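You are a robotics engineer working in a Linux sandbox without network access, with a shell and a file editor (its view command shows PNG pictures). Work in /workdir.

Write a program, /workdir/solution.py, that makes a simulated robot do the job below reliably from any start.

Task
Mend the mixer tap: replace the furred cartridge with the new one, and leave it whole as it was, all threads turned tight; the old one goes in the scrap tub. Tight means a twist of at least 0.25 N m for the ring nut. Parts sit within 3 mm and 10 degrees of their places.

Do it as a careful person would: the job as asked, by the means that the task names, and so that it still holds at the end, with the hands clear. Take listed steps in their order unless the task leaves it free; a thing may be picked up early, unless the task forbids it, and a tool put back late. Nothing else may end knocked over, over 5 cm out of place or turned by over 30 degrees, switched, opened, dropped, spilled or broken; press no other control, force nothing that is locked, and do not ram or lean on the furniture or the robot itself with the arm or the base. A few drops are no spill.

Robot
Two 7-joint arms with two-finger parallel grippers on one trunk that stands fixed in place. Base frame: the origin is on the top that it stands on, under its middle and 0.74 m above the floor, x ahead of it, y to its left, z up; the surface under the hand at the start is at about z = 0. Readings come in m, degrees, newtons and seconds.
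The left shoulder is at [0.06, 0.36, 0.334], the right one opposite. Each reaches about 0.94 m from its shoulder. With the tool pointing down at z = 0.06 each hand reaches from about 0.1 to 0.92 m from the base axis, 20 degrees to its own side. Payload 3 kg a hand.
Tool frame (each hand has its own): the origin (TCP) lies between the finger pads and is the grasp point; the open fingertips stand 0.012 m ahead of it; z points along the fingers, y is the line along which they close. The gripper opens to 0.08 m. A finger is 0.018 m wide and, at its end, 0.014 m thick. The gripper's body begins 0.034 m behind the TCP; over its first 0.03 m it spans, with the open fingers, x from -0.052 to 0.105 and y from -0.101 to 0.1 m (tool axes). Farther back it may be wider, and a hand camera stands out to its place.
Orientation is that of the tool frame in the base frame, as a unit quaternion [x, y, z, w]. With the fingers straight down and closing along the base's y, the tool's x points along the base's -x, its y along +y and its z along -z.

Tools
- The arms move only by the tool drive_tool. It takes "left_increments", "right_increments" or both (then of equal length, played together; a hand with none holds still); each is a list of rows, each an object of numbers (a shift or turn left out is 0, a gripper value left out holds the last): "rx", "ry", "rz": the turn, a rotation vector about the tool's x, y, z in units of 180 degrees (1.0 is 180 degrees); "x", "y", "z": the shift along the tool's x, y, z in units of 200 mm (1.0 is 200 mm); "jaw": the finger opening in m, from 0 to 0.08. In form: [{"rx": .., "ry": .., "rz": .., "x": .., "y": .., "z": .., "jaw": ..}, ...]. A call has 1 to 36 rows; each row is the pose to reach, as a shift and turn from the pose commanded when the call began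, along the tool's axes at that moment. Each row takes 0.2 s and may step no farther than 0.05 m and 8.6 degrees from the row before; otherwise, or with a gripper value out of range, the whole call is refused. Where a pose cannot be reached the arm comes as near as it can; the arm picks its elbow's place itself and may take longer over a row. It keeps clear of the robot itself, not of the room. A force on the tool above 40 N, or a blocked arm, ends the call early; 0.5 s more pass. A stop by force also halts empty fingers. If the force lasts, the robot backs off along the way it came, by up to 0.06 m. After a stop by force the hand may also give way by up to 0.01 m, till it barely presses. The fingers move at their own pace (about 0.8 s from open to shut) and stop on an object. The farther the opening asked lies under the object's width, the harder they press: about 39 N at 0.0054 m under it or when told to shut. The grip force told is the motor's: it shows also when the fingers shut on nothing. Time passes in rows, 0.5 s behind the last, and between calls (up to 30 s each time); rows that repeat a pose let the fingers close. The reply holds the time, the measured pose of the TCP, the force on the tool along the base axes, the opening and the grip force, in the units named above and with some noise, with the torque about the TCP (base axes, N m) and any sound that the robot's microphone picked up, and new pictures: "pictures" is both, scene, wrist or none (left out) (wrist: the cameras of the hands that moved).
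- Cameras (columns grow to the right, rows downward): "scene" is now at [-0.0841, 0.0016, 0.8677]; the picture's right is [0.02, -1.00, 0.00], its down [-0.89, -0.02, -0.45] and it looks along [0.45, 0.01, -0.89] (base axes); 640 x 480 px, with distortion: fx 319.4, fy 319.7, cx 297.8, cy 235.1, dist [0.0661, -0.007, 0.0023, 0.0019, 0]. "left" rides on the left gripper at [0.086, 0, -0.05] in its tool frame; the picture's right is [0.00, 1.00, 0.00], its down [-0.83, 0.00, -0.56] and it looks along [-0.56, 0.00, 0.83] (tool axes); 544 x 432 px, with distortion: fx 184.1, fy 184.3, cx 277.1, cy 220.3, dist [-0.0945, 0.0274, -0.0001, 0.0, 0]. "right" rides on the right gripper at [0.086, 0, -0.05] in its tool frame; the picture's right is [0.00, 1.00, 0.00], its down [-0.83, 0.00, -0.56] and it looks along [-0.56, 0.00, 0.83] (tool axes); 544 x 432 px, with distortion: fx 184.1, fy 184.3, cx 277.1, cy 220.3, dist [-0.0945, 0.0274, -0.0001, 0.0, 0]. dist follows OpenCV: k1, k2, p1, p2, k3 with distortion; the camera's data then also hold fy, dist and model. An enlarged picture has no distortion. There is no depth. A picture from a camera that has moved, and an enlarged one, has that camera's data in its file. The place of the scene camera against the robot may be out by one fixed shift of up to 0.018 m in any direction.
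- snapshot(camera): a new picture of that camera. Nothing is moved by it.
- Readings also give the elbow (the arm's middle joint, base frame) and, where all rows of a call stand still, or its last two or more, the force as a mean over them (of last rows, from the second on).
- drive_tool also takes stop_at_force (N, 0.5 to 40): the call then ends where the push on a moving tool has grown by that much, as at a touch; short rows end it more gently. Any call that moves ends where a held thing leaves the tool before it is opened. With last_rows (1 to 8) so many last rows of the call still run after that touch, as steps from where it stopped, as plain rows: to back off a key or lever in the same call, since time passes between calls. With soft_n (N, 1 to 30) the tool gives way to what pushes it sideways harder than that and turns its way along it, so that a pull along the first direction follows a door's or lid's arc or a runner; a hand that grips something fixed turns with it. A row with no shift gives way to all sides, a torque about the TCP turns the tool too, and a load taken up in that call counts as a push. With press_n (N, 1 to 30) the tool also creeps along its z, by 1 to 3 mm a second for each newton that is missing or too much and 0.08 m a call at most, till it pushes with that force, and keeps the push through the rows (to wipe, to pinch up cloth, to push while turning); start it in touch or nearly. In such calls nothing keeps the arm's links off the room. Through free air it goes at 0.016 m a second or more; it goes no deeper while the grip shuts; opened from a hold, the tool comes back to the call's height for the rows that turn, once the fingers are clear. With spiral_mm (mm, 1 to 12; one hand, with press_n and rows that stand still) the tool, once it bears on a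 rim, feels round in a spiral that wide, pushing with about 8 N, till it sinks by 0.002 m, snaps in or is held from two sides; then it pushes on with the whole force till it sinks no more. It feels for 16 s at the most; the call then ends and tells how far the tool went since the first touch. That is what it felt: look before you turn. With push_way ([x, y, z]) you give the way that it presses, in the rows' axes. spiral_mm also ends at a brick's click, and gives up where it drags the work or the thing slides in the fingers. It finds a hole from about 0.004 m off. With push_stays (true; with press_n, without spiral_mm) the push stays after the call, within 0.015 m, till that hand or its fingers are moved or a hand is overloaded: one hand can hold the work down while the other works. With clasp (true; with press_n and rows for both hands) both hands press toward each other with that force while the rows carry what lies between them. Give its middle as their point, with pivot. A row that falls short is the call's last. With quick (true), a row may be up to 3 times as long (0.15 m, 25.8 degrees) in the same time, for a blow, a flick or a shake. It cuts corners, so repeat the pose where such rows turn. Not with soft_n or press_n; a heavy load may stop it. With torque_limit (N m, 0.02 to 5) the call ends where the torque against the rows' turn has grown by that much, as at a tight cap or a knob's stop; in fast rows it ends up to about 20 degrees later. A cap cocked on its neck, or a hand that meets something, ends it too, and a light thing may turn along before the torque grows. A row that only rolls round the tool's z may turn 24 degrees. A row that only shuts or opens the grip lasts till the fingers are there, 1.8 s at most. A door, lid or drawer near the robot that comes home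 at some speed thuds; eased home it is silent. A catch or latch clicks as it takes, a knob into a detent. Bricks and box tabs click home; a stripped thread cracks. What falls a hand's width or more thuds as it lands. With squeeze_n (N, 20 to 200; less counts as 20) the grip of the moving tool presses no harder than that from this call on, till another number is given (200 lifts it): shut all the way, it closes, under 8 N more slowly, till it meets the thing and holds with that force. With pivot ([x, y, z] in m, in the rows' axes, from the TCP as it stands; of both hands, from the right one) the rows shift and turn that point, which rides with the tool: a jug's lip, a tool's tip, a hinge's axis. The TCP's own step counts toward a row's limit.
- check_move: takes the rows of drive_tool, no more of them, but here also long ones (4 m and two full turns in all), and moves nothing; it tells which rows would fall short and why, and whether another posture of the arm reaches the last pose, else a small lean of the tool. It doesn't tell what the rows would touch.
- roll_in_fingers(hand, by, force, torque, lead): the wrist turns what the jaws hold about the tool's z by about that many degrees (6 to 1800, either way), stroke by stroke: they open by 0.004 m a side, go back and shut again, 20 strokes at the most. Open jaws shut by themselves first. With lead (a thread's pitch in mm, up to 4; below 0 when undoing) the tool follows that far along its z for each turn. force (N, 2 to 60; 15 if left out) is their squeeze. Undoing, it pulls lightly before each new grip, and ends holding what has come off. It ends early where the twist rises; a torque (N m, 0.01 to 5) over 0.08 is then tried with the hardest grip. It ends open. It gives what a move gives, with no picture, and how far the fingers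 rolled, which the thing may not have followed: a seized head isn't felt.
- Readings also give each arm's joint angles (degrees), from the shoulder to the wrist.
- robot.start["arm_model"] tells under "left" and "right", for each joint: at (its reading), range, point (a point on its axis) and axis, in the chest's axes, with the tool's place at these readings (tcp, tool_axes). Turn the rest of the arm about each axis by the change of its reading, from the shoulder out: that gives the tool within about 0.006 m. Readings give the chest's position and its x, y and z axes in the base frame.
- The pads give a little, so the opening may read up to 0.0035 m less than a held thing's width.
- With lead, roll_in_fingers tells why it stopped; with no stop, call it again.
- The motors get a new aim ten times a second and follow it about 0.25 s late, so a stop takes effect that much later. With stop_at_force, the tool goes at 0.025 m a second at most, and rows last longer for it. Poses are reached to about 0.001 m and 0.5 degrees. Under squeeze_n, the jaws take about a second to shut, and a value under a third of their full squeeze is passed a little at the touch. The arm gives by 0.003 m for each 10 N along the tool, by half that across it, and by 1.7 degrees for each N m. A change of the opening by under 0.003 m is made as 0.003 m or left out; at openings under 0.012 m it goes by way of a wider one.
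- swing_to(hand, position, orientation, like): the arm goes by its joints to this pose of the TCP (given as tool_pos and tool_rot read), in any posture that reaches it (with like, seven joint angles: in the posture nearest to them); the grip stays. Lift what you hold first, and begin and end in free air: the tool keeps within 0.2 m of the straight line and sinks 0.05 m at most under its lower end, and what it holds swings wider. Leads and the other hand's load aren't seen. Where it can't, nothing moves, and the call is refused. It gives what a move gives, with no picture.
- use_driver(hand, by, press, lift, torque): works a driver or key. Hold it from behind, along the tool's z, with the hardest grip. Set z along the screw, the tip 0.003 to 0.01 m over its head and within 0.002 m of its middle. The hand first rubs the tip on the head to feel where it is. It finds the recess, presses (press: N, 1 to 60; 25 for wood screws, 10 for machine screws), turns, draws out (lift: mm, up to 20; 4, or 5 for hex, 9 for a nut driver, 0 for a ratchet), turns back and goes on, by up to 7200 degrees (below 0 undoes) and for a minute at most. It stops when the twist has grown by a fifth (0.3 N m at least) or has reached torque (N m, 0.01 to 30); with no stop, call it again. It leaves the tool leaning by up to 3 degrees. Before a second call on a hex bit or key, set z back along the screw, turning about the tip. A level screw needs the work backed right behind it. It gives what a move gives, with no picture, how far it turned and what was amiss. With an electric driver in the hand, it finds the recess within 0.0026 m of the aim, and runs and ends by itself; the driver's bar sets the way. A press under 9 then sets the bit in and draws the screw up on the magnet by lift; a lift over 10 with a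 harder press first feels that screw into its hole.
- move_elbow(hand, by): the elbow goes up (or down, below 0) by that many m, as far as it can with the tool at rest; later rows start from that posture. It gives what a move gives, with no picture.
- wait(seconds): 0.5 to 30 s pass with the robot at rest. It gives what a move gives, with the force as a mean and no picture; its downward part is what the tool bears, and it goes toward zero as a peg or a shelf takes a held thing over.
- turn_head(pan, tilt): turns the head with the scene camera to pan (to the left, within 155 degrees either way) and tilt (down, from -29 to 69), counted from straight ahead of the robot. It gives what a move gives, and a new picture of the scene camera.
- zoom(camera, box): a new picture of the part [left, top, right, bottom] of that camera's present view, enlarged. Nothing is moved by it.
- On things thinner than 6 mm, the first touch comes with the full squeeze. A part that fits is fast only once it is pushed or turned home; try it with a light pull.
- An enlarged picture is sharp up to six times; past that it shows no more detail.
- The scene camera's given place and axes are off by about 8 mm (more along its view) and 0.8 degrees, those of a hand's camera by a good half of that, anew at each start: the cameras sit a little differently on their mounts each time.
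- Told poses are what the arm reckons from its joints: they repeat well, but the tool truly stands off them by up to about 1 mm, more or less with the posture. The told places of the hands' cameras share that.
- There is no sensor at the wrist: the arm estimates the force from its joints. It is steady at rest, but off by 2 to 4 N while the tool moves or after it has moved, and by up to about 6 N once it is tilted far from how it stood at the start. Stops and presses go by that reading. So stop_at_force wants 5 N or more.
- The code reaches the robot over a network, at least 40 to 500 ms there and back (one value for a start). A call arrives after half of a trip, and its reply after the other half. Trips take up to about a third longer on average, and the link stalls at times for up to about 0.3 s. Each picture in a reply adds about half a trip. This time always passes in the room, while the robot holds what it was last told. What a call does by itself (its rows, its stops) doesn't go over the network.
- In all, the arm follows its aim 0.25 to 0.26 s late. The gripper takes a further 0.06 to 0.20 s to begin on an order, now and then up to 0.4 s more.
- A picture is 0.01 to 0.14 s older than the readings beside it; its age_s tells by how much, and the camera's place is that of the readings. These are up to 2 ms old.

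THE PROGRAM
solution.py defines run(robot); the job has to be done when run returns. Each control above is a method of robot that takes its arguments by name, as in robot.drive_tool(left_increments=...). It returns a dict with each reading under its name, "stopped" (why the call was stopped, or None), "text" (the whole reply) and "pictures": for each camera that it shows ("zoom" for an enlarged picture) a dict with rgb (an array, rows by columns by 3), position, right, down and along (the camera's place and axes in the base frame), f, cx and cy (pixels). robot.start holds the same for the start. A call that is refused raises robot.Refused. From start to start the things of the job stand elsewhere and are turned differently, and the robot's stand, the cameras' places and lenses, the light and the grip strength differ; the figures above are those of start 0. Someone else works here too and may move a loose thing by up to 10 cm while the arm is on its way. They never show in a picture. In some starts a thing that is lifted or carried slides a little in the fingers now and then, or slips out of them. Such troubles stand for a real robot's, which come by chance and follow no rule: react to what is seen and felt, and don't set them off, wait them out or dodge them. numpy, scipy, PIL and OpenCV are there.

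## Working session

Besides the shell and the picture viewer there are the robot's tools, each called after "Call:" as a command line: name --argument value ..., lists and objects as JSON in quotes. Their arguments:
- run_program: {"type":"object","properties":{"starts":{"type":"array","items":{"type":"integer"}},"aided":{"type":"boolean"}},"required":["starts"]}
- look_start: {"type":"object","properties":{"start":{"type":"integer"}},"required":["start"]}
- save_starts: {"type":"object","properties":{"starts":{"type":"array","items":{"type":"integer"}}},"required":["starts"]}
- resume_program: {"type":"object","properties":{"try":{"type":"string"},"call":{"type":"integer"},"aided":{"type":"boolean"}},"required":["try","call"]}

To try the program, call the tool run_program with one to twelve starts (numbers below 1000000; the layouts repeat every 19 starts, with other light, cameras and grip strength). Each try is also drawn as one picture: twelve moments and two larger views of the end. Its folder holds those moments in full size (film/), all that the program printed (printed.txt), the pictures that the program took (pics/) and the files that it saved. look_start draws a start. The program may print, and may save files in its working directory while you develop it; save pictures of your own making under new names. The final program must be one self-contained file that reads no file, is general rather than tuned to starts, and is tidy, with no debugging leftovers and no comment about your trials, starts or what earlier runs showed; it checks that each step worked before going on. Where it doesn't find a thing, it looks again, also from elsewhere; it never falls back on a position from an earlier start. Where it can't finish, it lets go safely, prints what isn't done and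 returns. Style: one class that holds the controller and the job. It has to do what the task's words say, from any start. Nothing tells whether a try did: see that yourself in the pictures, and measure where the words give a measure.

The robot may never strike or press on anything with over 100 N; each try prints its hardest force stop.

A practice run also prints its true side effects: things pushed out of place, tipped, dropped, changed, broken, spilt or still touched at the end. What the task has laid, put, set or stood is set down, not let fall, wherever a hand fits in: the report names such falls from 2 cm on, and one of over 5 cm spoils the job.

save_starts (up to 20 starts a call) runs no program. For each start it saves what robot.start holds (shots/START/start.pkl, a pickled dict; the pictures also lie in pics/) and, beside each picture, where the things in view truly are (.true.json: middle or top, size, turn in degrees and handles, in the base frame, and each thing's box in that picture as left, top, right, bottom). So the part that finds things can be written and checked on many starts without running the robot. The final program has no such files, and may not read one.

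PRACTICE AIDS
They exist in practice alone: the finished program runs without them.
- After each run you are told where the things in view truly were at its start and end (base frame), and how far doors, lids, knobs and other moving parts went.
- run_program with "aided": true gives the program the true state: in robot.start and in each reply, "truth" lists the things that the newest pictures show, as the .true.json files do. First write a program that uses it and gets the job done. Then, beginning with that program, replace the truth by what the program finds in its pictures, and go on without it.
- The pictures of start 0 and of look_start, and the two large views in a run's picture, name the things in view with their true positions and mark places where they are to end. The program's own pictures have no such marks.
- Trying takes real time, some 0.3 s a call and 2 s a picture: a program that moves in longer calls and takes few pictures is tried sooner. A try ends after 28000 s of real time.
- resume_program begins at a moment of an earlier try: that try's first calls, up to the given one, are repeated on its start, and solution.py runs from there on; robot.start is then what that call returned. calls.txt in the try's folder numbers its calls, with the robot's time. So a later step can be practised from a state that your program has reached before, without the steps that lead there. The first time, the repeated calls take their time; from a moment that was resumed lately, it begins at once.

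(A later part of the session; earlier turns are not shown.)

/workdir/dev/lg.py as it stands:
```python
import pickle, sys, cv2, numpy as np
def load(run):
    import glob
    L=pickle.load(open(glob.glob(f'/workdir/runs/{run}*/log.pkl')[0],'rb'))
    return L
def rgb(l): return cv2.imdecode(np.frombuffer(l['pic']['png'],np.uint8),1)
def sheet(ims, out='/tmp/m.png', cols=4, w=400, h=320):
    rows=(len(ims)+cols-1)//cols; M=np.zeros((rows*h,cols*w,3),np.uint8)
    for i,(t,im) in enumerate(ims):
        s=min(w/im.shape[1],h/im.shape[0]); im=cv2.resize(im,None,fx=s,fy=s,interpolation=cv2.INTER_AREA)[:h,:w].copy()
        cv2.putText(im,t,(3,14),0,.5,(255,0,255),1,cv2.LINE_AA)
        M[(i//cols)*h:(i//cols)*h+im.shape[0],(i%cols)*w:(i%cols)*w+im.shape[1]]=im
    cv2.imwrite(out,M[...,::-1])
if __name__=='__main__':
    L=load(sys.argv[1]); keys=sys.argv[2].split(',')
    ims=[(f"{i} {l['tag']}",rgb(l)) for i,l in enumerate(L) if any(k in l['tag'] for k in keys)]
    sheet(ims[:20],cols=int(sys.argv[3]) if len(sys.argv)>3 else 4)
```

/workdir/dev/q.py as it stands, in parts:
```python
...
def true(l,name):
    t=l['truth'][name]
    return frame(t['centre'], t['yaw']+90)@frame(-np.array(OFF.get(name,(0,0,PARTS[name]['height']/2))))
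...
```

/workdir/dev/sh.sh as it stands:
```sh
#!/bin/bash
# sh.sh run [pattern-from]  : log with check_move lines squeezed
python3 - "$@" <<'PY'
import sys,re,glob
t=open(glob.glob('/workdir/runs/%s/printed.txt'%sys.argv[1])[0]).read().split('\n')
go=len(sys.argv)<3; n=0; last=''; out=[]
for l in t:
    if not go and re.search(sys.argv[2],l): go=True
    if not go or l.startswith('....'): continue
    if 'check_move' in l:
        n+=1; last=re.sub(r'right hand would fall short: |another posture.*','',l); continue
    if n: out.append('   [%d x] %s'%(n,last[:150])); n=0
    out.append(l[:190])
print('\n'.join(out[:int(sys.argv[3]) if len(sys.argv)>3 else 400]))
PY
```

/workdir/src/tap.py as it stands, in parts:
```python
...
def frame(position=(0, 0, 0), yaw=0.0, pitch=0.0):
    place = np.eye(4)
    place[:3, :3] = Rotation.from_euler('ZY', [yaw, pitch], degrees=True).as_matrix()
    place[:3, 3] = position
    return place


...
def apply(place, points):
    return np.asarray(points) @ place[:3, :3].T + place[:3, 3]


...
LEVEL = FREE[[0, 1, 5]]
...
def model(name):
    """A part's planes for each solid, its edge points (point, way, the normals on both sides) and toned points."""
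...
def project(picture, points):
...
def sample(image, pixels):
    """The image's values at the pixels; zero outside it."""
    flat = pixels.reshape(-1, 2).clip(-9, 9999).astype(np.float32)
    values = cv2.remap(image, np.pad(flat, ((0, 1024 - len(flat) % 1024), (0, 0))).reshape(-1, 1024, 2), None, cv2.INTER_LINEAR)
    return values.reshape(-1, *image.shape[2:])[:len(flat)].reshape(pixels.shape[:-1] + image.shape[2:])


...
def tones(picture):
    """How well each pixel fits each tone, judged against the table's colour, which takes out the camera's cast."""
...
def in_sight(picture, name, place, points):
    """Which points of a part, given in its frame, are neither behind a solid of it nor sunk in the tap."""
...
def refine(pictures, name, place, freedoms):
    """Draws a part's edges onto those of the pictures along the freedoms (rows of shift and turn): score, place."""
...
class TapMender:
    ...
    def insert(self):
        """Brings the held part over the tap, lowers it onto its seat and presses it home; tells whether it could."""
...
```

```bash
cd /workdir && dev/sh.sh 033_start1
```

```text
   0.0 #0 STEP survey
   7.7 #3 STEP calibrate
  47.5 #35   tap [0.3551 0.05   0.    ] yaw 0.34 mount [ 2.5 -7.6  2. ] [-0.06 -0.18  0.41] leaflet [ 0.5721 -0.037 ] -6 tub [ 0.3081 -0.241 ] True
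  47.5 #35 STEP take_stock
  52.3 #40   sift new cartridge [[0.43, 0.05]] -> []
  59.6 #45   sift new cartridge [[0.28, -0.07], [0.425, 0.045]] -> [(np.float64(0.68), [0.273, -0.071, -0.0], 0)]
  76.4 #57 STEP take_off handle
  76.4 #58   grasp handle [0.     0.     0.0698] [ 0.3551  0.05    0.231   0.3355 -0.    ]
  83.1 #61   look handle q 0.70 at [0.3551 0.0502 0.156 ] yaw 0.8 tilt 0.0 | err [ 0.6 -0.3  0. ] yaw 1 tilt 0
  91.1 #66   hold handle q 0.66 seen-grasp [ 0.7  0.1 -0.3] pitch 0.6  err [ 0.6 -0.1  0. ] yaw 0 tilt 0
  93.5 #67       drive_tool heard: pop z 0.1883 F [-0.6, 1.3, -4.7] w 0.0457
 100.8 #73   hold handle q 0.71 seen-grasp [ 0.4  0.1 -0.2] pitch 0.3  err [ 0.9 -0.5  0.2] yaw 0 tilt 0
 106.8 #75       drive_tool stopped in row 9 : force z 0.0203 F [-0.7, 0.0, 0.0] w 0.046
 106.8 #75   descend True over -0.0 side [-0.3 -0.2] [ 0.37    0.25    0.0203  0.3438 -0.0003]
 110.4 #78   look handle q 0.76 at [0.3701 0.2499 0.    ] yaw 0.3 tilt 0.1 | err [ 1.5 -0.2 -0.1] yaw 0 tilt 0
 110.4 #78 STEP take_off adapter
 110.4 #79   grasp adapter [0.     0.     0.0386] [ 0.3551  0.05    0.219   0.3355 -0.    ]
 115.8 #82   look adapter q 0.64 at [0.3551 0.0498 0.163 ] yaw 0.2 tilt 0.0 | err [ 0.1 -0.2  0. ] yaw 0 tilt 0
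 123.1 #87   hold adapter q 0.79 seen-grasp [-0.9  0.1  0.5] pitch 0.4  err [ 0.1 -0.2 -0. ] yaw 0 tilt 0
 134.7 #94   hold adapter q 0.81 seen-grasp [-1.   0.1  0.6] pitch 0.4  err [0.2 0.2 0.4] yaw 0 tilt 0
 140.4 #96       drive_tool stopped in row 9 : force z 0.0162 F [-2.0, 0.0, 0.9] w 0.0147
 140.4 #96   descend True over 0.4 side [-0.3  0.3] [ 0.37   -0.365   0.0158  0.3439 -0.1149]
 143.6 #99   look adapter q 0.84 at [ 0.3689 -0.3644  0.    ] yaw 0.1 tilt 0.0 | err [-0.1 -0.4  0. ] yaw 0 tilt 0
 143.6 #99 STEP take_off ring
 143.6 #100   grasp ring [0.    0.    0.048] [ 0.3551  0.05    0.206   0.3355 -0.    ]
 150.3 #103   look ring q 0.69 at [0.3552 0.0501 0.153 ] yaw 0.3 tilt 0.0 | err [0.2 0.1 0. ] yaw 0 tilt 0
 156.1 #107   hold ring q 0.61 seen-grasp [ 0.1  0.1 -0.1] pitch 0.2  err [0.1 0.1 0. ] yaw 0 tilt 0
 167.7 #114   hold ring q 0.83 seen-grasp [ 0.3  0.1 -0.1] pitch 0.3  err [-0.3  0.1  0.3] yaw 0 tilt 0
 173.2 #116       drive_tool stopped in row 9 : force z 0.0131 F [-0.6, 0.4, 0.7] w 0.024
 173.2 #116   descend True over -0.1 side [0.1 0.1] [ 0.445  -0.365   0.0132  0.3438 -0.0003]
 176.6 #119   look ring q 0.90 at [ 0.4451 -0.3651 -0.    ] yaw 0.3 tilt 0.0 | err [ 0.1 -0.1  0. ] yaw 0 tilt 0
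 176.6 #119 STEP take_off dome
 176.6 #120   grasp dome [0.     0.     0.0788] [ 0.3551  0.05    0.192   0.3355 -0.    ]
 183.8 #123   look dome q 0.65 at [0.3551 0.0501 0.118 ] yaw 0.3 tilt 0.0 | err [0.1 0.1 0. ] yaw 0 tilt 0
 191.0 #128   hold dome q 0.63 seen-grasp [ 0.   0.  -0.2] pitch 0.1  err [0.1 0.  0. ] yaw 0 tilt 0
 193.2 #129       drive_tool heard: pop z 0.155 F [-0.4, -0.3, -4.6] w 0.055
 203.8 #135   hold dome q 0.73 seen-grasp [ 0.   0.  -0.3] pitch 0.1  err [ 0.5  0.3 -0.9] yaw 0 tilt 0
 209.7 #137       drive_tool stopped in row 9 : force z 0.0248 F [0.5, 1.5, 0.4] w 0.055
 209.7 #137   descend True over -0.4 side [-0.3  0.2] [ 0.535  -0.38    0.0252  0.3438 -0.0003]
 213.4 #140   look dome q 0.73 at [ 0.5346 -0.3798 -0.    ] yaw 0.3 tilt 0.0 | err [-0.4  0.2  0. ] yaw 0 tilt 0
 213.4 #140 STEP take_off nut
 213.4 #141   grasp nut [0.    0.    0.072] [ 0.3551  0.05    0.1818  0.3355 -0.    ]
 221.2 #144   look nut q 0.73 at [0.355  0.05   0.1268] yaw 0.3 tilt 0.0 | err [-0.  0.  0.] yaw 0 tilt 0
 352.4 #201   hold nut q 0.75 seen-grasp [ 0.2  0.1 -0.4] pitch 0.2  err [-0.  -0.2 -0.1] yaw 40 tilt 0
 366.2 #209   hold nut q 0.86 seen-grasp [-0.1  0.1 -0.2] pitch 0.0  err [-0.4 -0.  -0.3] yaw 40 tilt 0
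 371.7 #211       drive_tool stopped in row 8 : force z 0.0148 F [-0.3, 1.1, 0.7] w 0.0475
 371.7 #211   descend True over -0.2 side [-0.4 -0.2] [ 0.355  -0.455   0.015   0.3355 -0.    ]
 375.3 #214   look nut q 0.92 at [ 0.3549 -0.455   0.    ] yaw 0.1 tilt 0.3 | err [-0.  -0.   0.2] yaw 40 tilt 0
 375.3 #214 STEP scrap old cartridge
 375.3 #215   grasp old cartridge [0.     0.     0.0478] [ 0.3551  0.05    0.2143  0.3355 -0.    ]
 382.7 #218   look old cartridge q 0.64 at [0.3548 0.0503 0.0953] yaw -0.2 tilt 0.0 | err [ 0.5  0.3 -0.2] yaw -0 tilt 0
 391.8 #224   hold old cartridge q 0.61 seen-grasp [-0.3  0.1  0.6] pitch 0.2  err [ 0.8 -0.2 -0.2] yaw 0 tilt 0
 401.9 #231   hold old cartridge q 0.65 seen-grasp [-0.3  0.   0.6] pitch 0.3  err [ 0.3 -0.2  0.1] yaw 0 tilt 0
 408.2 #234       drive_tool stopped in row 8 : force z 0.0622 F [-1.0, 0.8, -0.4] w 0.024
 408.2 #234   descend True over 0.2 side [-0.7 -0.1] [ 0.3298 -0.2338  0.062  25.3566  0.2285]
 412.1 #238   look old cartridge q 0.70 at [ 0.3286 -0.2335  0.0043] yaw 24.9 tilt 0.1 | err [ 0.5 -0.1 -0.2] yaw -0 tilt 0
 412.1 #238 STEP put_on new cartridge
 417.6 #242   inspect new cartridge [ 0.2732 -0.0708  0.    ] q 0.80 at [ 0.2726 -0.0718  0.    ] yaw 118.5 tilt 0.0 | err [ 0.2  0.  -0.5] yaw 1 tilt 0
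 417.6 #243   grasp new cartridge [-15.       0.       0.0478] [  0.2726  -0.0718   0.119  103.5276  -0.    ]
 423.3 #246   look new cartridge q 0.78 at [ 0.2727 -0.0718  0.0003] yaw 118.3 tilt 0.0 | err [ 0.3  0.  -0.2] yaw 0 tilt 0
 436.1 #255   hold new cartridge q 0.67 seen-grasp [-1.6  0.   0.4] pitch 1.0  err [ 0.3 -0.  -0.2] yaw 0 tilt 0
 448.8 #264   hold new cartridge q 0.71 seen-grasp [-0.9  0.1  0.4] pitch 0.4  err [-0.   0.1  0.3] yaw 0 tilt 0
 460.4 #269       drive_tool stopped in row 24 : force z 0.1534 F [-1.4, 0.5, 1.1] w 0.0235
 460.4 #269   descend True over 0.0 side [0.3 0.2] [  0.3553   0.0499   0.1534 -14.6093   0.1422]
 463.4 #270       drive_tool stopped in row 11 : force z 0.1532 F [-1.4, -0.4, -0.9] w 0.0235
 463.4 #270   pressed by 0.2 of 0.0 [-1.4, -0.4, -0.9]
 475.8 #280   on tap? new cartridge q 0.69 at [0.3555 0.0503 0.0948] yaw -1.4 tilt 0.0 | err [ 0.2  0.3 -0.7] yaw -1 tilt 0
 475.8 #280   SEATED new cartridge [ 0.4  0.3 -0.5]
 475.8 #280 STEP put_on nut
 485.7 #286   inspect nut [ 0.355 -0.455  0.   ] q 0.99 at [ 0.355  -0.4551  0.    ] yaw 0.1 tilt 0.3 | err [ 0.  -0.1  0.2] yaw 40 tilt 0
 485.7 #287   grasp nut [0.    0.    0.072] [ 0.3551 -0.455   0.055   0.1148 -0.    ]
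 494.4 #292   look nut q 0.96 at [ 0.3549 -0.4551 -0.0001] yaw 0.1 tilt 0.3 | err [-0.  -0.1  0.1] yaw 40 tilt 0
 500.8 #296   hold nut q 0.87 seen-grasp [ 0.3  0.1 -0.1] pitch 0.1  err [-0.  -0.1  0.1] yaw 40 tilt 0
 514.7 #305   hold nut q 0.85 seen-grasp [ 0.2  0.1 -0.1] pitch 0.1  err [ 0.8 -0.4  0.1] yaw 40 tilt 0
 526.2 #310       drive_tool stopped in row 26 : force z 0.1468 F [0.0, 1.0, 0.5] w 0.0475
 526.2 #310   descend True over 4.9 side [ 0. -0.] [ 0.3547  0.05    0.1419  0.564  -0.3409]
 643.2 #343       drive_tool stopped in row 23 : the torque grew by the amount asked; the commanded pose is now the measured one z 0.1407 F [1.1, -1.1, -1.8] w 0.0483
 667.7 #360   tighten by 32 twist 0.64 [0.37, 0.36, 0.46, 0.53, 0.53, 0.4, 0.47, 0.4, 0.36, 0.45, 0.64, 0.58, 0.42, 0.52, 0.45, 0.41, -0.03] grip 33.7
 680.1 #371   on tap? nut q 0.70 at [0.355  0.0501 0.1265] yaw 0.3 tilt 0.0 | err [ 0.   0.1 -0.2] yaw 43 tilt 0
 680.1 #371   SEATED nut [-0.1  0.1 -0.3]
 680.1 #371 STEP put_on dome
 689.6 #377   inspect dome [ 0.5346 -0.3798  0.    ] q 0.61 at [ 0.5345 -0.3799 -0.    ] yaw 0.3 tilt 0.0 | err [-0.5  0.1  0. ] yaw 0 tilt 0
 689.6 #378   grasp dome [0.     0.     0.0788] [ 0.5345 -0.3799  0.074   0.3355 -0.    ]
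 701.4 #384   look dome q 0.65 at [ 0.5346 -0.3797 -0.0001] yaw 0.3 tilt 0.0 | err [-0.4  0.3 -0.1] yaw 0 tilt 0
 711.5 #391   hold dome q 0.76 seen-grasp [-0.   0.   0.1] pitch 0.4  err [-0.4 -0.6 -0.1] yaw 0 tilt 0
 725.8 #400   hold dome q 0.69 seen-grasp [-0.1  0.   0.6] pitch 0.3  err [0.3 0.5 0. ] yaw 4 tilt 0
 725.8 #400   SLID [-0.1 -0.   0.5] [-0.  -0.2 -0. ]
 729.1 #404   hold dome q 0.68 seen-grasp [-0.   0.   0.1] pitch 0.3  err [ 0.1  0.3 -0.1] yaw 4 tilt 0
 738.3 #406       drive_tool stopped in row 32 : force z 0.1455 F [-1.5, -1.0, 0.7] w 0.0548
 738.3 #406   descend True over 1.3 side [-0.1  0.6] [0.3551 0.0499 0.1442 0.4578 0.0418]
 741.7 #407       drive_tool heard: snap | stopped in row 13 : force z 0.1439 F [-1.2, -0.1, -1.0] w 0.0548
 741.7 #407   pressed by 1.6 of 1.3 [-1.2, -0.1, -1.0]
 753.7 #417   on tap? dome q 0.63 at [0.3552 0.05   0.1177] yaw 0.3 tilt 0.0 | err [ 0.2  0.  -0.3] yaw 5 tilt 0
 753.7 #417   SEATED dome [ 0.1  0.  -0.3]
 753.7 #417 STEP put_on ring
 760.1 #421   inspect ring [ 0.4451 -0.3651  0.    ] q 0.93 at [ 0.4457 -0.3649 -0.    ] yaw 0.3 tilt 0.0 | err [0.7 0.1 0. ] yaw 0 tilt 0
 760.1 #422   grasp ring [-15.      0.      0.048] [  0.4457  -0.3649   0.053  -14.6645  -0.    ]
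 767.7 #425   look ring q 0.91 at [ 0.4457 -0.365  -0.0005] yaw 0.3 tilt 0.0 | err [ 0.7 -0.  -0.5] yaw 0 tilt 0
Trying again: the fingers did not close on the ring.
 783.9 #437   inspect ring [ 0.4457 -0.365   0.    ] NOT SEEN q 0.01 {'name': 'hot stop ring', 'centre': [0.515, -0.393, 0.005], 'size': [0.025, 0.024, 0.01], 'yaw': -91.0, 'tilt': 0, 'foot_
 783.9 #437   LOSE ring ['pick']
 788.4 #442   sift ring [[0.515, -0.395], [0.305, -0.265], [0.42, 0.015]] -> [(np.float64(0.84), [0.514, -0.392, 0.0], 0)]
 793.8 #446   inspect ring [ 0.5139 -0.3925  0.    ] q 0.89 at [ 0.5145 -0.3929 -0.0025] yaw 0.0 tilt 1.7 | err [-0.5  0.2 -2.5] yaw 1 tilt 0
 793.8 #447   grasp ring [0.    0.    0.048] [ 0.5146 -0.3926  0.0505  0.0014 -0.    ]
 798.5 #450   look ring q 0.86 at [ 0.5142 -0.3928  0.0005] yaw 0.0 tilt 1.7 | err [-0.7  0.3  0.5] yaw 1 tilt 0
 806.9 #456   hold ring q 0.84 seen-grasp [-0.5  0.1  0.4] pitch 1.5  err [-0.7 -0.4  0.5] yaw 1 tilt 0
 820.2 #465   hold ring q 0.79 seen-grasp [-0.3  0.   0.4] pitch 1.5  err [-0.  -0.4  0.4] yaw 1 tilt 0
 826.2 #467       drive_tool stopped in row 15 : force z 0.1654 F [-0.9, 0.6, 0.7] w 0.024
 826.2 #467   descend True over 0.3 side [-0.   0.5] [ 0.3552  0.0498  0.1651  0.3515 -0.4148]
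 837.9 #477   on tap? ring q 0.72 at [0.3554 0.0502 0.1529] yaw 0.3 tilt 0.0 | err [ 0.4  0.2 -0.1] yaw 0 tilt 0
 837.9 #477   SEATED ring [ 0.3  0.2 -0.1]
 837.9 #477 STEP put_on adapter
 846.4 #483   inspect adapter [ 0.3689 -0.3644  0.    ] q 0.73 at [ 0.369  -0.3643  0.    ] yaw 0.3 tilt 0.0 | err [ 0.  -0.3  0. ] yaw 0 tilt 0
 846.4 #484   grasp adapter [0.     0.     0.0386] [ 0.369  -0.3643  0.056   0.2825 -0.    ]
 852.5 #487   look adapter q 0.76 at [ 0.369  -0.3644  0.0002] yaw 0.5 tilt 0.0 | err [-0.  -0.4  0.2] yaw 0 tilt 0
 860.6 #493   hold adapter q 0.79 seen-grasp [0.6 0.1 0.1] pitch 1.1  err [-0.  -0.5  0.2] yaw 0 tilt 0
 873.5 #502   hold adapter q 0.77 seen-grasp [-2.   0.1  1.3] pitch 0.2  err [-0.1 -0.3 -0.1] yaw 0 tilt 0
 878.0 #504       drive_tool stopped in row 9 : force z 0.1826 F [-0.1, 0.7, -1.6] w 0.0147
 878.0 #504   descend True over 4.5 side [0.2 0.5] [ 0.3553  0.05    0.1781  0.1855 -0.1153]
 882.3 #505       drive_tool stopped in row 17 : force z 0.1787 F [-2.1, -1.8, 1.5] w 0.0147
 882.3 #505   pressed by 3.9 of 4.5 [-2.1, -1.8, 1.5]
 894.5 #515   on tap? adapter q 0.63 at [0.3554 0.0502 0.163 ] yaw -0.0 tilt 0.0 | err [-0.6 -0.8  0. ] yaw -0 tilt 0
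 894.5 #515   SEATED adapter [0.3 0.2 0. ]
 894.5 #515 STEP put_on handle
 904.1 #521   inspect handle [0.37   0.2499 0.    ] q 0.83 at [0.37   0.2499 0.    ] yaw 0.5 tilt 0.1 | err [ 1.5 -0.4 -0.1] yaw 1 tilt 0
 904.1 #522   grasp handle [0.     0.     0.0698] [ 0.37    0.2499  0.0748  0.5042 -0.    ]
 912.6 #527   look handle q 0.80 at [ 0.37    0.2499 -0.0002] yaw 0.6 tilt 0.1 | err [ 1.4 -0.4 -0.3] yaw 1 tilt 0
 919.5 #531   hold handle q 0.73 seen-grasp [ 1.1  0.1 -0.1] pitch 0.4  err [ 1.4 -0.4 -0.3] yaw 1 tilt 0
 928.8 #538   hold handle q 0.71 seen-grasp [-1.1  0.  12.8] pitch 0.6  err [ 0.1 -0.3 12.6] yaw -0 tilt 0
 928.8 #538   SLID [-2.2 -0.1 12.8] [-0.  -1.1 -0.3]
 938.5 #545   hold handle q 0.71 seen-grasp [ 2.1  0.1 -0.4] pitch 0.3  err [ 2.3 -0.4 -1.2] yaw 0 tilt 1
 944.2 #547   descend True over -0.5 side [-0.   0.9] [0.415  0.25   0.0327 0.025  1.3086]
 947.9 #550   look handle q 0.76 at [0.4139 0.251  0.    ] yaw 0.6 tilt 0.3 | err [ 0.5 -0.4  0.2] yaw 1 tilt 0
 951.8 #554   inspect handle [0.414 0.251 0.   ] q 0.83 at [0.4138 0.2509 0.    ] yaw 0.5 tilt 0.3 | err [ 0.4 -0.4  0.2] yaw 0 tilt 0
 951.8 #555   grasp handle [0.     0.     0.0698] [ 0.414   0.2509  0.0755  0.472  -0.    ]
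 958.6 #560   look handle q 0.80 at [0.4139 0.251  0.0002] yaw 0.5 tilt 0.3 | err [ 0.5 -0.4  0.3] yaw 1 tilt 0
 965.6 #564   hold handle q 0.74 seen-grasp [0.3 0.2 0.2] pitch 0.5  err [ 0.5 -0.4  0.3] yaw 1 tilt 0
 975.0 #571   hold handle q 0.69 seen-grasp [-0.3  0.2  0.2] pitch 0.3  err [ 1.2 -0.8  0.6] yaw 1 tilt 0
 984.7 #576       drive_tool stopped in row 15 : force z 0.1769 F [-2.1, -0.7, 0.3] w 0.046
 984.7 #576   descend True over 1.4 side [ 0.4 -0.2] [ 0.3552  0.0501  0.1755  0.2873 -0.18  ]
 987.8 #577       drive_tool heard: snap | stopped in row 11 : force z 0.1757 F [-1.9, -0.2, 0.4] w 0.046
 987.8 #577   pressed by 1.2 of 1.4 [-1.9, -0.2, 0.4]
 999.6 #587   on tap? handle q 0.73 at [0.3551 0.0499 0.156 ] yaw -0.2 tilt 0.0 | err [ 0.6  0.  -0. ] yaw -0 tilt 0
 999.6 #587   SEATED handle [ 0.  -0.1 -0. ]
 999.6 #587 STEP withdraw
The tap is whole again with the new cartridge in it, and the old one is in the tub.
real 821 s cpu 30 s
```

```bash
cd /workdir && python - <<'E'
import pickle,glob
for d in sorted(glob.glob('runs/033*')):
    L=pickle.load(open(d+'/log.pkl','rb'))
    last=None;out=[]
    for p in L:
        t=p['truth'].get('leaflet')
        if t:
            k=(tuple(t['centre']),t['yaw'])
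            if k!=last: out.append((p['call'],round(p['t']),p['tag'],k)); last=k
    print(d,out)
E
sed -n 1,3p runs/033_start1/calls.txt | cut -c1-300
```

```text
runs/033_start0 [(7, 14, 'calibrate', ((0.561, 0.079, 0.133), -74.0))]
runs/033_start1 [(7, 16, 'calibrate', ((0.567, -0.037, 0.133), -96.0)), (391, 712, 'pick/see_grasp', ((0.569, -0.036, 0.133), -96.0))]
runs/033_start11 [(7, 15, 'calibrate', ((0.617, 0.113, 0.133), -87.0))]
runs/033_start12 [(7, 14, 'calibrate', ((0.58, 0.042, 0.133), -97.0))]
runs/033_start13 [(7, 14, 'calibrate', ((0.585, 0.085, 0.133), -79.0))]
runs/033_start14 [(7, 14, 'calibrate', ((0.581, 0.241, 0.133), -85.0))]
runs/033_start15 [(7, 16, 'calibrate', ((0.642, 0.029, 0.133), -85.0))]
runs/033_start17 [(7, 15, 'calibrate', ((0.58, 0.147, 0.133), -83.0))]
runs/033_start18 [(7, 14, 'calibrate', ((0.455, 0.048, 0.133), -90.0))]
runs/033_start3 [(7, 15, 'calibrate', ((0.67, 0.094, 0.133), -90.0))]
runs/033_start5 [(7, 14, 'calibrate', ((0.643, 0.177, 0.133), -84.0))]
runs/033_start6 [(7, 14, 'calibrate', ((0.638, 0.114, 0.133), -91.0))]
1 5.2 s drive_tool
2 7.7 s drive_tool
3 7.9 s snapshot
```

```bash
cd /workdir && dev/sh.sh 033_start3 'STEP put_on new' 40; dev/sh.sh 033_start17 'STEP put_on dome' 50
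```

```text
 415.8 #245 STEP put_on new cartridge
 421.3 #249   inspect new cartridge [0.3617 0.0078 0.    ] q 0.69 at [0.3624 0.0092 0.    ] yaw -116.4 tilt 0.0 | err [ 3.   0.4 -0.5] yaw -91 tilt 0
 421.3 #250   grasp new cartridge [-15.       0.       0.0478] [  0.3624   0.0092   0.119  228.5519  -0.    ]
 431.9 #254   look new cartridge q 0.70 at [0.3625 0.0091 0.0005] yaw -117.6 tilt 0.0 | err [ 3.1  0.3 -0. ] yaw -93 tilt 0
 442.5 #261   hold new cartridge q 0.64 seen-grasp [-1.8  0.4  1. ] pitch 0.7  err [ 2.8  0.6 -0. ] yaw -93 tilt 0
 457.0 #269   hold new cartridge q 0.57 seen-grasp [-1.4  0.3  1. ] pitch 0.3  err [-1.9  1.1  0.8] yaw -92 tilt 0
 466.6 #273       drive_tool stopped in row 21 : force z 0.1626 F [-2.2, 1.3, 3.5] w 0.0238
 468.3 #274       drive_tool stopped in row 5 : force z 0.1626 F [-2.4, 1.4, 3.0] w 0.0238
 468.3 #274   descend False over 9.3 side [0.3 0. ] [  0.355    0.1501   0.1533 -14.5335  -0.1048]
 485.8 #275       drive_tool the right tool went since the first touch: [-0.0009, 0.0004, -0.0002] z 0.1624 F [1.5, 3.2, 6.7] w 0.0236
 489.1 #277       drive_tool stopped in row 6 : force z 0.1626 F [0.6, 3.7, 0.2] w 0.0236
 489.1 #277   descend False over 9.3 side [0.  0.1] [  0.3539   0.1499   0.1533 -14.5335  -0.1048]
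Trying again: the new cartridge does not go onto its seat.
 497.1 #283   hold new cartridge q 0.59 seen-grasp [-4.1  1.   1. ] pitch 3.5  err [-1.9  1.7  0.6] yaw -95 tilt 3
 497.1 #283   SLID [-2.4  0.2  0.1] [  0.1  -2.8 -12.4]
 502.6 #288   hold new cartridge q 0.56 seen-grasp [-1.8  1.   0.9] pitch 3.6  err [-0.9  1.8  0.6] yaw -83 tilt 2
 508.6 #290       drive_tool stopped in row 9 : force z 0.0593 F [-0.9, 0.6, 1.1] w 0.0238
 508.6 #290   descend True over 1.1 side [-1.4 -2.2] [  0.49     0.19     0.0582 -26.9483   2.6684]
 512.3 #293   look new cartridge q 0.66 at [0.4888 0.187  0.    ] yaw -7.4 tilt 0.5 | err [-0.3  1.5 -0.5] yaw -89 tilt 0
 517.9 #298   inspect new cartridge [0.489  0.1873 0.    ] q 0.80 at [0.489  0.1877 0.    ] yaw 82.4 tilt 0.0 | err [ 0.8  0.4 -0.5] yaw 0 tilt 0
 517.9 #299   grasp new cartridge [-15.       0.       0.0478] [ 0.489   0.1877  0.119  67.4323 -0.    ]
 524.5 #302   look new cartridge q 0.78 at [0.4889 0.1877 0.0001] yaw 81.8 tilt 0.0 | err [ 0.7  0.4 -0.4] yaw -0 tilt 0
 533.9 #308   hold new cartridge q 0.75 seen-grasp [-1.2  0.4  0.4] pitch 1.0  err [ 0.7  0.4 -0.4] yaw -0 tilt 0
 543.6 #315   hold new cartridge q 0.70 seen-grasp [-0.5  0.3  0.5] pitch 0.4  err [ 0.6 -0.2 -0.1] yaw -1 tilt 0
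 552.6 #318   descend True over -0.0 side [0.3 0.3] [  0.3553   0.15     0.1531 -14.4265   0.0634]
 556.2 #319       drive_tool stopped in row 13 : force z 0.1529 F [-0.1, -0.7, 3.1] w 0.0236
 556.2 #319   pressed by 0.2 of -3.0 [-0.1, -0.7, 3.1]
 568.6 #329   on tap? new cartridge q 0.72 at [0.355  0.1505 0.0952] yaw -0.6 tilt 0.0 | err [ 0.7  0.5 -0.3] yaw -2 tilt 0
 568.6 #329   SEATED new cartridge [-0.1  0.4 -0.1]
 568.6 #329 STEP put_on nut
 575.2 #333   inspect nut [ 0.5362 -0.2296  0.    ] q 1.00 at [ 0.5362 -0.2295  0.    ] yaw 0.6 tilt 0.1 | err [ 0.2 -0.5  0.2] yaw 41 tilt 0
 575.2 #334   grasp nut [15.     0.     0.072] [ 0.5362 -0.2295  0.055  15.573  -0.    ]
 581.8 #337   look nut q 0.94 at [ 0.5361 -0.2295 -0.0001] yaw 0.6 tilt 0.1 | err [ 0.2 -0.5  0.1] yaw 41 tilt 0
 592.1 #344   hold nut q 0.85 seen-grasp [ 0.4  0.3 -0.1] pitch 0.2  err [ 0.1 -0.2  0.1] yaw 41 tilt 0
 603.0 #351   hold nut q 0.81 seen-grasp [ 0.4  0.3 -0.1] pitch 0.2  err [0.2 0.5 0.2] yaw 41 tilt 0
 615.1 #356       drive_tool stopped in row 27 : force z 0.1462 F [-1.1, 1.2, 3.1] w 0.0484
 615.1 #356   descend True over 4.7 side [0.5 0. ] [ 0.355   0.15    0.1415 15.6755  0.0968]
 634.5 #362       drive_tool stopped in row 23 : the torque grew by the amount asked; the commanded pose is now the measured one z 0.1445 F [0.8, 1.1, 3.0] w 0.0481
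 659.5 #379   tighten by 32 twist 0.24 [0.22, 0.19, 0.18, 0.14, 0.19, 0.04, 0.06, 0.01, 0.05, 0.03, 0.11, 0.0, 0.03, 0.07, 0.03, -0.01, -0.03] grip 38.8
 730.6 #400       drive_tool stopped in row 19 : the torque grew by the amount asked; the commanded pose is now the measured one z 0.1429 F [-1.2, 0.8, 1.7] w 0.0482
 685.6 #432 STEP put_on dome
 690.0 #436   inspect dome [ 0.431  -0.0347  0.    ] q 0.65 at [ 0.4308 -0.0352  0.    ] yaw 0.7 tilt 0.2 | err [-1.2 -0.2 -0. ] yaw 1 tilt 0
 690.0 #437   grasp dome [45.      0.      0.0788] [ 0.4308 -0.0352  0.074  45.6565 -0.    ]
 694.6 #440   look dome q 0.70 at [ 0.4309 -0.0352  0.0002] yaw 0.7 tilt 0.2 | err [-1.2 -0.2  0.2] yaw 1 tilt 0
 705.3 #448   hold dome q 0.84 seen-grasp [0.  0.1 0.1] pitch 0.5  err [-0.4  0.   0.2] yaw 1 tilt 0
 713.6 #455   hold dome q 0.73 seen-grasp [-0.1  0.1  0.1] pitch 0.4  err [-1.  -0.6  0. ] yaw 0 tilt 0
 724.7 #459       drive_tool stopped in row 32 : force z 0.1444 F [-0.3, -2.6, 1.3] w 0.0547
 724.7 #459   descend True over 1.3 side [0.1 0.3] [ 0.3542  0.15    0.1431 46.1925 -0.0884]
 729.0 #460   pressed by 4.7 of 1.3 [-0.6, -4.8, 23.5]
 742.0 #470   on tap? dome q 0.69 at [0.3545 0.1502 0.1191] yaw 0.5 tilt 0.0 | err [-0.5  0.2  0.1] yaw 1 tilt 0
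 742.0 #470   PUSH HOME dome False
 750.9 #473       drive_tool heard: snap | stopped in row 20 : force z 0.1638 F [-0.4, 0.0, 2.9] w 0.0342
 750.9 #473   pressed by 3.4 of 3.1 [-0.4, 0.0, 2.9]
 760.6 #482   on tap? dome q 0.64 at [0.3542 0.1501 0.1181] yaw 0.5 tilt 0.0 | err [-0.8  0.1  0.1] yaw -0 tilt 0
 760.6 #482   SEATED dome [-0.1 -0.1  0.1]
 760.6 #482 STEP put_on ring
 765.4 #486   inspect ring [ 0.4017 -0.1697  0.    ] q 0.98 at [ 0.4016 -0.1699  0.    ] yaw 30.8 tilt 0.4 | err [-0.3  0.1 -0. ] yaw 1 tilt 0
 765.4 #487   grasp ring [0.    0.    0.048] [ 0.4017 -0.17    0.053  30.8335 -0.    ]
 769.4 #490   look ring q 0.49 at [ 0.4016 -0.1699 -0.0001] yaw 30.8 tilt 0.4 | err [46.7 69.1 -0.1] yaw 2 tilt 0
Trying again: the fingers did not close on the ring.
 786.6 #504   inspect ring [ 0.4017 -0.1699  0.    ] NOT SEEN q 0.01 {'name': 'hot stop ring', 'centre': [0.355, -0.239, 0.005], 'size': [0.025, 0.024, 0.01], 'yaw': -61.0, 'tilt': 0, 'foot_
 786.6 #504   LOSE ring ['pick']
 790.7 #509   sift ring [[0.355, -0.24]] -> [(np.float64(0.95), [0.354, -0.239, 0.0], 0)]
 795.3 #513   inspect ring [ 0.3539 -0.2388  0.    ] q 0.92 at [ 0.3541 -0.2388  0.    ] yaw -0.0 tilt 0.0 | err [-0.9  0.2  0. ] yaw -29 tilt 0
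 795.3 #514   grasp ring [-15.      0.      0.048] [  0.3541  -0.2388   0.053  -15.      -0.    ]
 799.7 #517   look ring q 0.92 at [ 0.3542 -0.2388  0.0006] yaw -0.0 tilt 0.0 | err [-0.8  0.2  0.6] yaw -29 tilt 0
 806.1 #522   hold ring q 0.81 seen-grasp [-0.3  0.1  0.7] pitch 0.0  err [-0.8  0.3  0.6] yaw -29 tilt 0
 815.4 #529   hold ring q 0.77 seen-grasp [-0.7  0.1  0.9] pitch 0.1  err [-0.9  0.1  0.5] yaw -29 tilt 0
 821.9 #532   descend True over 0.2 side [0.6 0.4] [  0.3543   0.1502   0.1662 -14.5184  -0.    ]
 833.3 #542   on tap? ring q 0.73 at [0.355  0.1508 0.153 ] yaw 0.5 tilt 0.0 | err [-1.  -0.2 -0. ] yaw -28 tilt 0
 833.3 #542   SEATED ring [ 0.7  0.6 -0. ]
 833.3 #542 STEP put_on adapter
 838.1 #546   inspect adapter [ 0.4772 -0.1542  0.    ] q 0.68 at [ 0.4772 -0.1539  0.    ] yaw 30.5 tilt 0.3 | err [-0.7  0.  -0. ] yaw -1 tilt 0
 838.1 #547   grasp adapter [0.     0.     0.0386] [ 0.4773 -0.154   0.056  30.4997 -0.    ]
 844.0 #550   look adapter q 0.69 at [ 0.4765 -0.1545  0.001 ] yaw 30.4 tilt 0.3 | err [-1.5 -0.5  1. ] yaw -1 tilt 0
 853.8 #558   hold adapter q 0.69 seen-grasp [ 1.3  0.2 -0.7] pitch 1.8  err [-1.4 -0.7 -0. ] yaw 0 tilt 0
 865.4 #567   hold adapter q 0.67 seen-grasp [-0.9  0.3  0.5] pitch 0.8  err [-1.5 -0.   0.3] yaw -0 tilt 0
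 871.6 #571       drive_tool stopped in row 8 : force z 0.1868 F [0.1, -1.3, -1.4] w 0.0148
 871.6 #571   descend True over 7.7 side [-0.7  0.8] [0.3544 0.1502 0.1791 0.3705 0.133 ]
 876.6 #572       drive_tool stopped in row 21 : force z 0.1794 F [-3.6, -3.3, 0.4] w 0.0148
 876.6 #572   pressed by 7.4 of 7.7 [-3.6, -3.3, 0.4]
 888.1 #582   on tap? adapter q 0.61 at [0.3542 0.1504 0.1635] yaw 0.6 tilt 0.0 | err [-0.8 -0.6  0.5] yaw -0 tilt 0
 888.1 #582   SEATED adapter [-0.   0.2  0.5]
 888.1 #582 STEP put_on handle
 893.0 #586   inspect handle [0.2051 0.0551 0.    ] q 0.75 at [0.2053 0.055  0.    ] yaw 60.4 tilt 0.2 | err [0.3 0.2 0. ] yaw 0 tilt 0
 893.0 #587   grasp handle [0.     0.     0.0698] [ 0.2053  0.0549  0.075  60.4178 -0.    ]
 898.0 #590   look handle q 0.77 at [ 0.2052  0.055  -0.0001] yaw 60.5 tilt 0.2 | err [ 0.3  0.2 -0. ] yaw 1 tilt 0
 911.3 #600   hold handle q 0.77 seen-grasp [ 0.8  0.2 -0.3] pitch 0.2  err [ 0.2  0.3 -0. ] yaw -0 tilt 0
 919.9 #607   hold handle q 0.65 seen-grasp [ 0.9  0.2 -0.3] pitch 0.2  err [ 0.1  0.3 -0.2] yaw -0 tilt 0
 929.1 #612       drive_tool stopped in row 15 : force z 0.1769 F [-1.3, -1.4, -0.3] w 0.0461
```

```bash
cd /workdir && python - <<'E'
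import pickle,glob,numpy as np
np.set_printoptions(precision=3,suppress=True)
L=pickle.load(open('runs/033_start1/log.pkl','rb'))
for p in L:
    if 340<p['call']<410:
        t=p['truth'].get('leaflet')
        print(p['call'],round(p['t']),p['tag'],t and t['centre'],p['tool'][:3,3],np.degrees(np.arctan2(-p['tool'][0,1],p['tool'][1,1])).round(),p['tool'][:3,2])
E
sed -n 370,395p runs/033_start1/calls.txt
```

```text
367 675 seated/find_on_tap [0.567, -0.037, 0.133] [0.355 0.05  0.224] 0.0 [-0.002  0.004 -1.   ]
371 680 seated/find_on_tap [0.567, -0.037, 0.133] [0.355 0.05  0.224] 90.0 [-0. -0. -1.]
377 690 pick/inspect [0.567, -0.037, 0.133] [ 0.443 -0.373  0.121] 177.0 [ 0.002 -0.    -1.   ]
384 701 pick/look [0.567, -0.037, 0.133] [ 0.534 -0.38   0.074] 0.0 [ 0.002  0.006 -1.   ]
391 712 pick/see_grasp [0.569, -0.036, 0.133] [ 0.535 -0.38   0.026] 0.0 [ 0.002  0.006 -1.   ]
394 715 insert/watch [0.569, -0.036, 0.133] [ 0.534 -0.379  0.056] 0.0 [ 0.002  0.006 -1.   ]
400 726 insert/see_grasp [0.569, -0.036, 0.133] [0.355 0.05  0.212] 0.0 [ 0.002  0.006 -1.   ]
404 729 insert/see_grasp [0.569, -0.036, 0.133] [0.355 0.05  0.213] 0.0 [-0.002 -0.004 -1.   ]
370 680.1 s drive_tool
371 680.4 s zoom
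372 681.2 s check_move
373 685.3 s drive_tool
374 687.3 s move_elbow
375 688.3 s drive_tool
376 689.6 s drive_tool
377 689.9 s zoom
378 690.9 s check_move
379 696.1 s drive_tool
380 697.4 s drive_tool
381 699.2 s move_elbow
382 700.2 s drive_tool
383 701.4 s drive_tool
384 701.7 s zoom
385 703.0 s drive_tool
386 704.2 s drive_tool
387 705.4 s drive_tool
388 706.6 s drive_tool
389 709.4 s drive_tool
390 711.5 s drive_tool
391 711.8 s zoom
392 713.8 s drive_tool
393 714.9 s drive_tool
394 715.3 s snapshot
395 715.9 s check_move
```

```bash
cd /workdir && cat dev/q.py && python dev/q.py 033_start3 245 262 "new cartridge"
```

```text
import sys,pickle,glob
sys.path.insert(0,'/workdir/dev')
exec(open('/workdir/src/tap.py').read())
from lg import sheet
np.set_printoptions(precision=4, suppress=True, linewidth=200)
OFF = {'handle':(-.0365,0,.018),'new cartridge':(-.0013,0,.0395),'old cartridge':(-.0013,0,.0395)}
def load(run): return pickle.load(open(glob.glob(f'/workdir/runs/{run}/log.pkl' if 'start' in run else f'/workdir/runs/{run}*/log.pkl')[0],'rb'))
def pic(l): return dict({k:l[k] for k in ('camera','focal','middle','dist','table','tool')},tap=l['where']['tap'],rgb=cv2.imdecode(np.frombuffer(l['png'],np.uint8),1))
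def true(l,name):
    t=l['truth'][name]
    return frame(t['centre'], t['yaw']+90)@frame(-np.array(OFF.get(name,(0,0,PARTS[name]['height']/2))))
def draw(p,name,place,col=(0,255,0),im=None):
    im=p['rgb'].copy() if im is None else im
    for u in contours(p,name,place)[1]: cv2.circle(im,tuple(int(x) for x in (u*16).round()),16,col,-1,cv2.LINE_AA,4)
    return im
if __name__=='__main__':
    L=load(sys.argv[1]); a,b=int(sys.argv[2]),int(sys.argv[3]); ims=[]
    for l in L:
        if a<=l['call']<=b:
            p=pic(l); im=p['rgb'].copy()
            if len(sys.argv)>4:
                for n,P in l['where'].items():
                    if n in PARTS and n in sys.argv[4]: draw(p,n,P,im=im)
                if l['held'] and l['grasp'] is not None: draw(p,l['held'],l['tool']@l['grasp'],(255,255,0),im)
            ims.append(('#%d %s'%(l['call'],l['tag']),im))
    n=len(ims); print(n,'pictures'); 
    if n<=4: sheet(ims,cols=2,w=640,h=510)
    elif n<=9: sheet(ims,cols=3,w=500,h=400)
    else: sheet(ims[:20])
4 pictures
```

View /tmp/m.png

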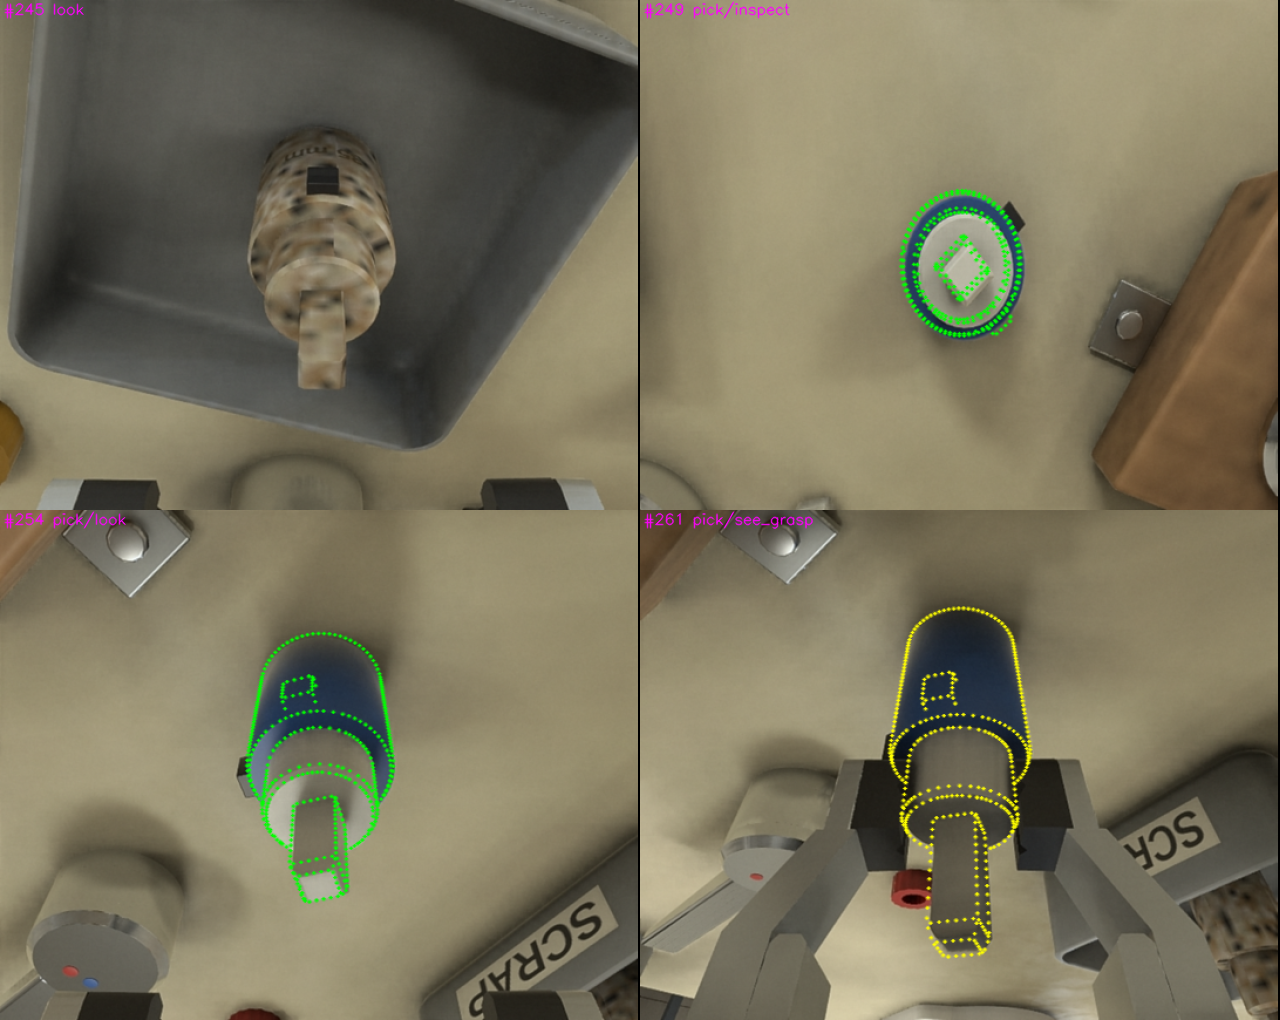

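```bash
cd /workdir && cat > dev/n3.py <<'E'
import sys; sys.path.insert(0,'/workdir/dev')
from q import *
import q
for run in sorted(glob.glob('/workdir/runs/03[23]*')):
    try: L=pickle.load(open(run+'/log.pkl','rb'))
    except: continue
    for l in L:
        if l['tag'] in('pick/inspect','pick/look') and 'new cartridge' in l['truth'] and 'old cartridge' not in l['on_tap'] and 'new cartridge' not in l['on_tap'] and l['truth']['new cartridge']['tilt']<3:
            p=pic(l); T=true(l,'new cartridge')
            if np.linalg.norm(T[:2,3]-p['camera'][:2,3])>.13: continue
            out=[]
            for s in (0,90,180,270):
                sc,P=refine([p],'new cartridge',T@frame(yaw=s),LEVEL)
                pts=model('new cartridge')[2][3][1]; v=in_sight(p,'new cartridge',P,pts)
                d=sample(tones(p)['dark']*(1-tones(p)['blue']),project(p,apply(P,pts[v])))
                out.append('%.2f/%.2f(%d)'%(sc,d.mean() if v.any() else -1,v.sum()))
            print(run[-10:],l['call'],l['tag'],*out)
E
python dev/n3.py
```

```text
32_start16 248 pick/inspect 0.84/0.96(10) 0.69/0.00(12) 0.70/0.00(11) 0.71/0.00(12)
32_start16 255 pick/look 0.75/0.84(17) 0.62/0.00(14) 0.59/0.00(41) 0.69/0.62(45)
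32_start16 286 pick/inspect 0.79/0.57(11) 0.69/0.00(11) 0.68/0.00(11) 0.70/0.02(11)
32_start16 291 pick/look 0.73/0.52(41) 0.62/0.00(45) 0.71/-1.00(0) 0.65/0.00(12)
032_start2 258 pick/inspect 0.74/0.56(12) 0.65/0.00(12) 0.65/0.00(11) 0.65/0.00(12)
032_start2 263 pick/look 0.79/0.77(36) 0.66/0.00(23) 0.75/-1.00(0) 0.65/0.00(19)
032_start4 302 pick/inspect 0.79/0.50(12) 0.70/0.00(12) 0.70/0.00(12) 0.78/0.55(11)
032_start4 308 pick/look 0.71/0.38(11) 0.62/0.00(41) 0.67/0.20(45) 0.65/0.00(10)
032_start4 344 pick/inspect 0.80/0.56(11) 0.71/0.00(11) 0.70/0.00(11) 0.70/0.00(12)
032_start4 350 pick/look 0.69/0.54(40) 0.65/0.05(45) 0.60/0.00(5) 0.61/0.00(9)
032_start6 256 pick/inspect 0.76/0.56(11) 0.68/0.00(10) 0.67/0.00(11) 0.68/0.00(11)
032_start6 260 pick/look 0.78/0.70(47) 0.65/0.00(23) 0.75/-1.00(0) 0.65/0.00(19)
033_start0 258 pick/inspect 0.77/0.58(12) 0.68/0.00(11) 0.69/0.05(12) 0.69/0.00(11)
033_start0 262 pick/look 0.73/0.53(41) 0.63/0.00(38) 0.72/-1.00(0) 0.62/0.00(18)
033_start1 242 pick/inspect 0.80/0.80(11) 0.69/0.00(11) 0.69/0.00(12) 0.69/0.00(12)
033_start1 246 pick/look 0.77/0.80(45) 0.63/0.00(22) 0.71/-1.00(0) 0.59/0.00(40)
33_start11 264 pick/inspect 0.78/0.51(11) 0.70/0.00(12) 0.70/0.00(10) 0.69/0.00(12)
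33_start11 268 pick/look 0.78/0.57(47) 0.65/0.00(23) 0.75/-1.00(0) 0.65/0.00(19)
33_start12 258 pick/inspect 0.79/0.53(12) 0.69/0.00(12) 0.69/0.00(12) 0.73/0.26(12)
33_start12 262 pick/look 0.72/0.56(40) 0.60/0.00(45) 0.63/0.00(5) 0.64/0.00(9)
33_start13 263 pick/inspect 0.81/0.83(14) 0.70/0.00(11) 0.69/0.00(13) 0.69/0.00(11)
33_start13 267 pick/look 0.77/0.87(37) 0.63/0.00(23) 0.72/-1.00(0) 0.61/0.00(19)
33_start14 268 pick/inspect 0.80/0.56(11) 0.70/0.00(11) 0.71/0.00(11) 0.70/0.00(11)
33_start14 274 pick/look 0.75/0.82(41) 0.59/0.01(45) 0.69/-1.00(0) 0.62/0.00(16)
33_start15 256 pick/inspect 0.82/0.93(14) 0.69/0.01(12) 0.81/0.95(13) 0.71/0.18(12)
33_start15 263 pick/look 0.82/0.88(35) 0.80/0.97(23) 0.76/-1.00(0) 0.76/0.67(19)
33_start17 256 pick/inspect 0.78/0.47(12) 0.75/0.32(11) 0.71/0.00(11) 0.70/0.00(11)
33_start17 280 pick/look 0.60/0.35(41) 0.58/0.25(45) 0.53/0.00(21) 0.56/0.00(11)
33_start17 310 pick/inspect 0.78/0.48(11) 0.69/0.00(11) 0.70/0.00(11) 0.70/0.00(11)
33_start17 314 pick/look 0.67/0.58(41) 0.55/0.00(45) 0.64/-1.00(0) 0.58/0.00(12)
33_start18 251 pick/inspect 0.77/0.44(11) 0.69/0.00(11) 0.68/0.00(11) 0.70/0.10(11)
33_start18 255 pick/look 0.71/0.47(22) 0.71/-1.00(0) 0.61/0.00(40) 0.72/0.00(45)
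033_start3 249 pick/inspect 0.76/0.41(12) 0.69/0.00(11) 0.68/0.00(16) 0.69/0.00(11)
033_start3 254 pick/look 0.69/0.40(22) 0.69/-1.00(0) 0.59/0.00(40) 0.71/0.00(45)
033_start3 298 pick/inspect 0.80/0.62(11) 0.72/0.07(11) 0.71/0.00(11) 0.71/0.00(11)
033_start3 302 pick/look 0.75/0.55(45) 0.64/0.00(22) 0.71/-1.00(0) 0.59/0.00(40)
033_start5 252 pick/inspect 0.77/0.71(11) 0.68/0.03(11) 0.68/0.00(11) 0.68/0.00(11)
033_start5 258 pick/look 0.77/0.84(36) 0.61/0.00(23) 0.71/-1.00(0) 0.61/0.00(19)
033_start6 247 pick/inspect 0.73/0.54(12) 0.66/0.00(12) 0.65/0.00(11) 0.66/0.00(11)
033_start6 251 pick/look 0.78/0.69(47) 0.65/0.00(23) 0.75/-1.00(0) 0.65/0.00(19)
```

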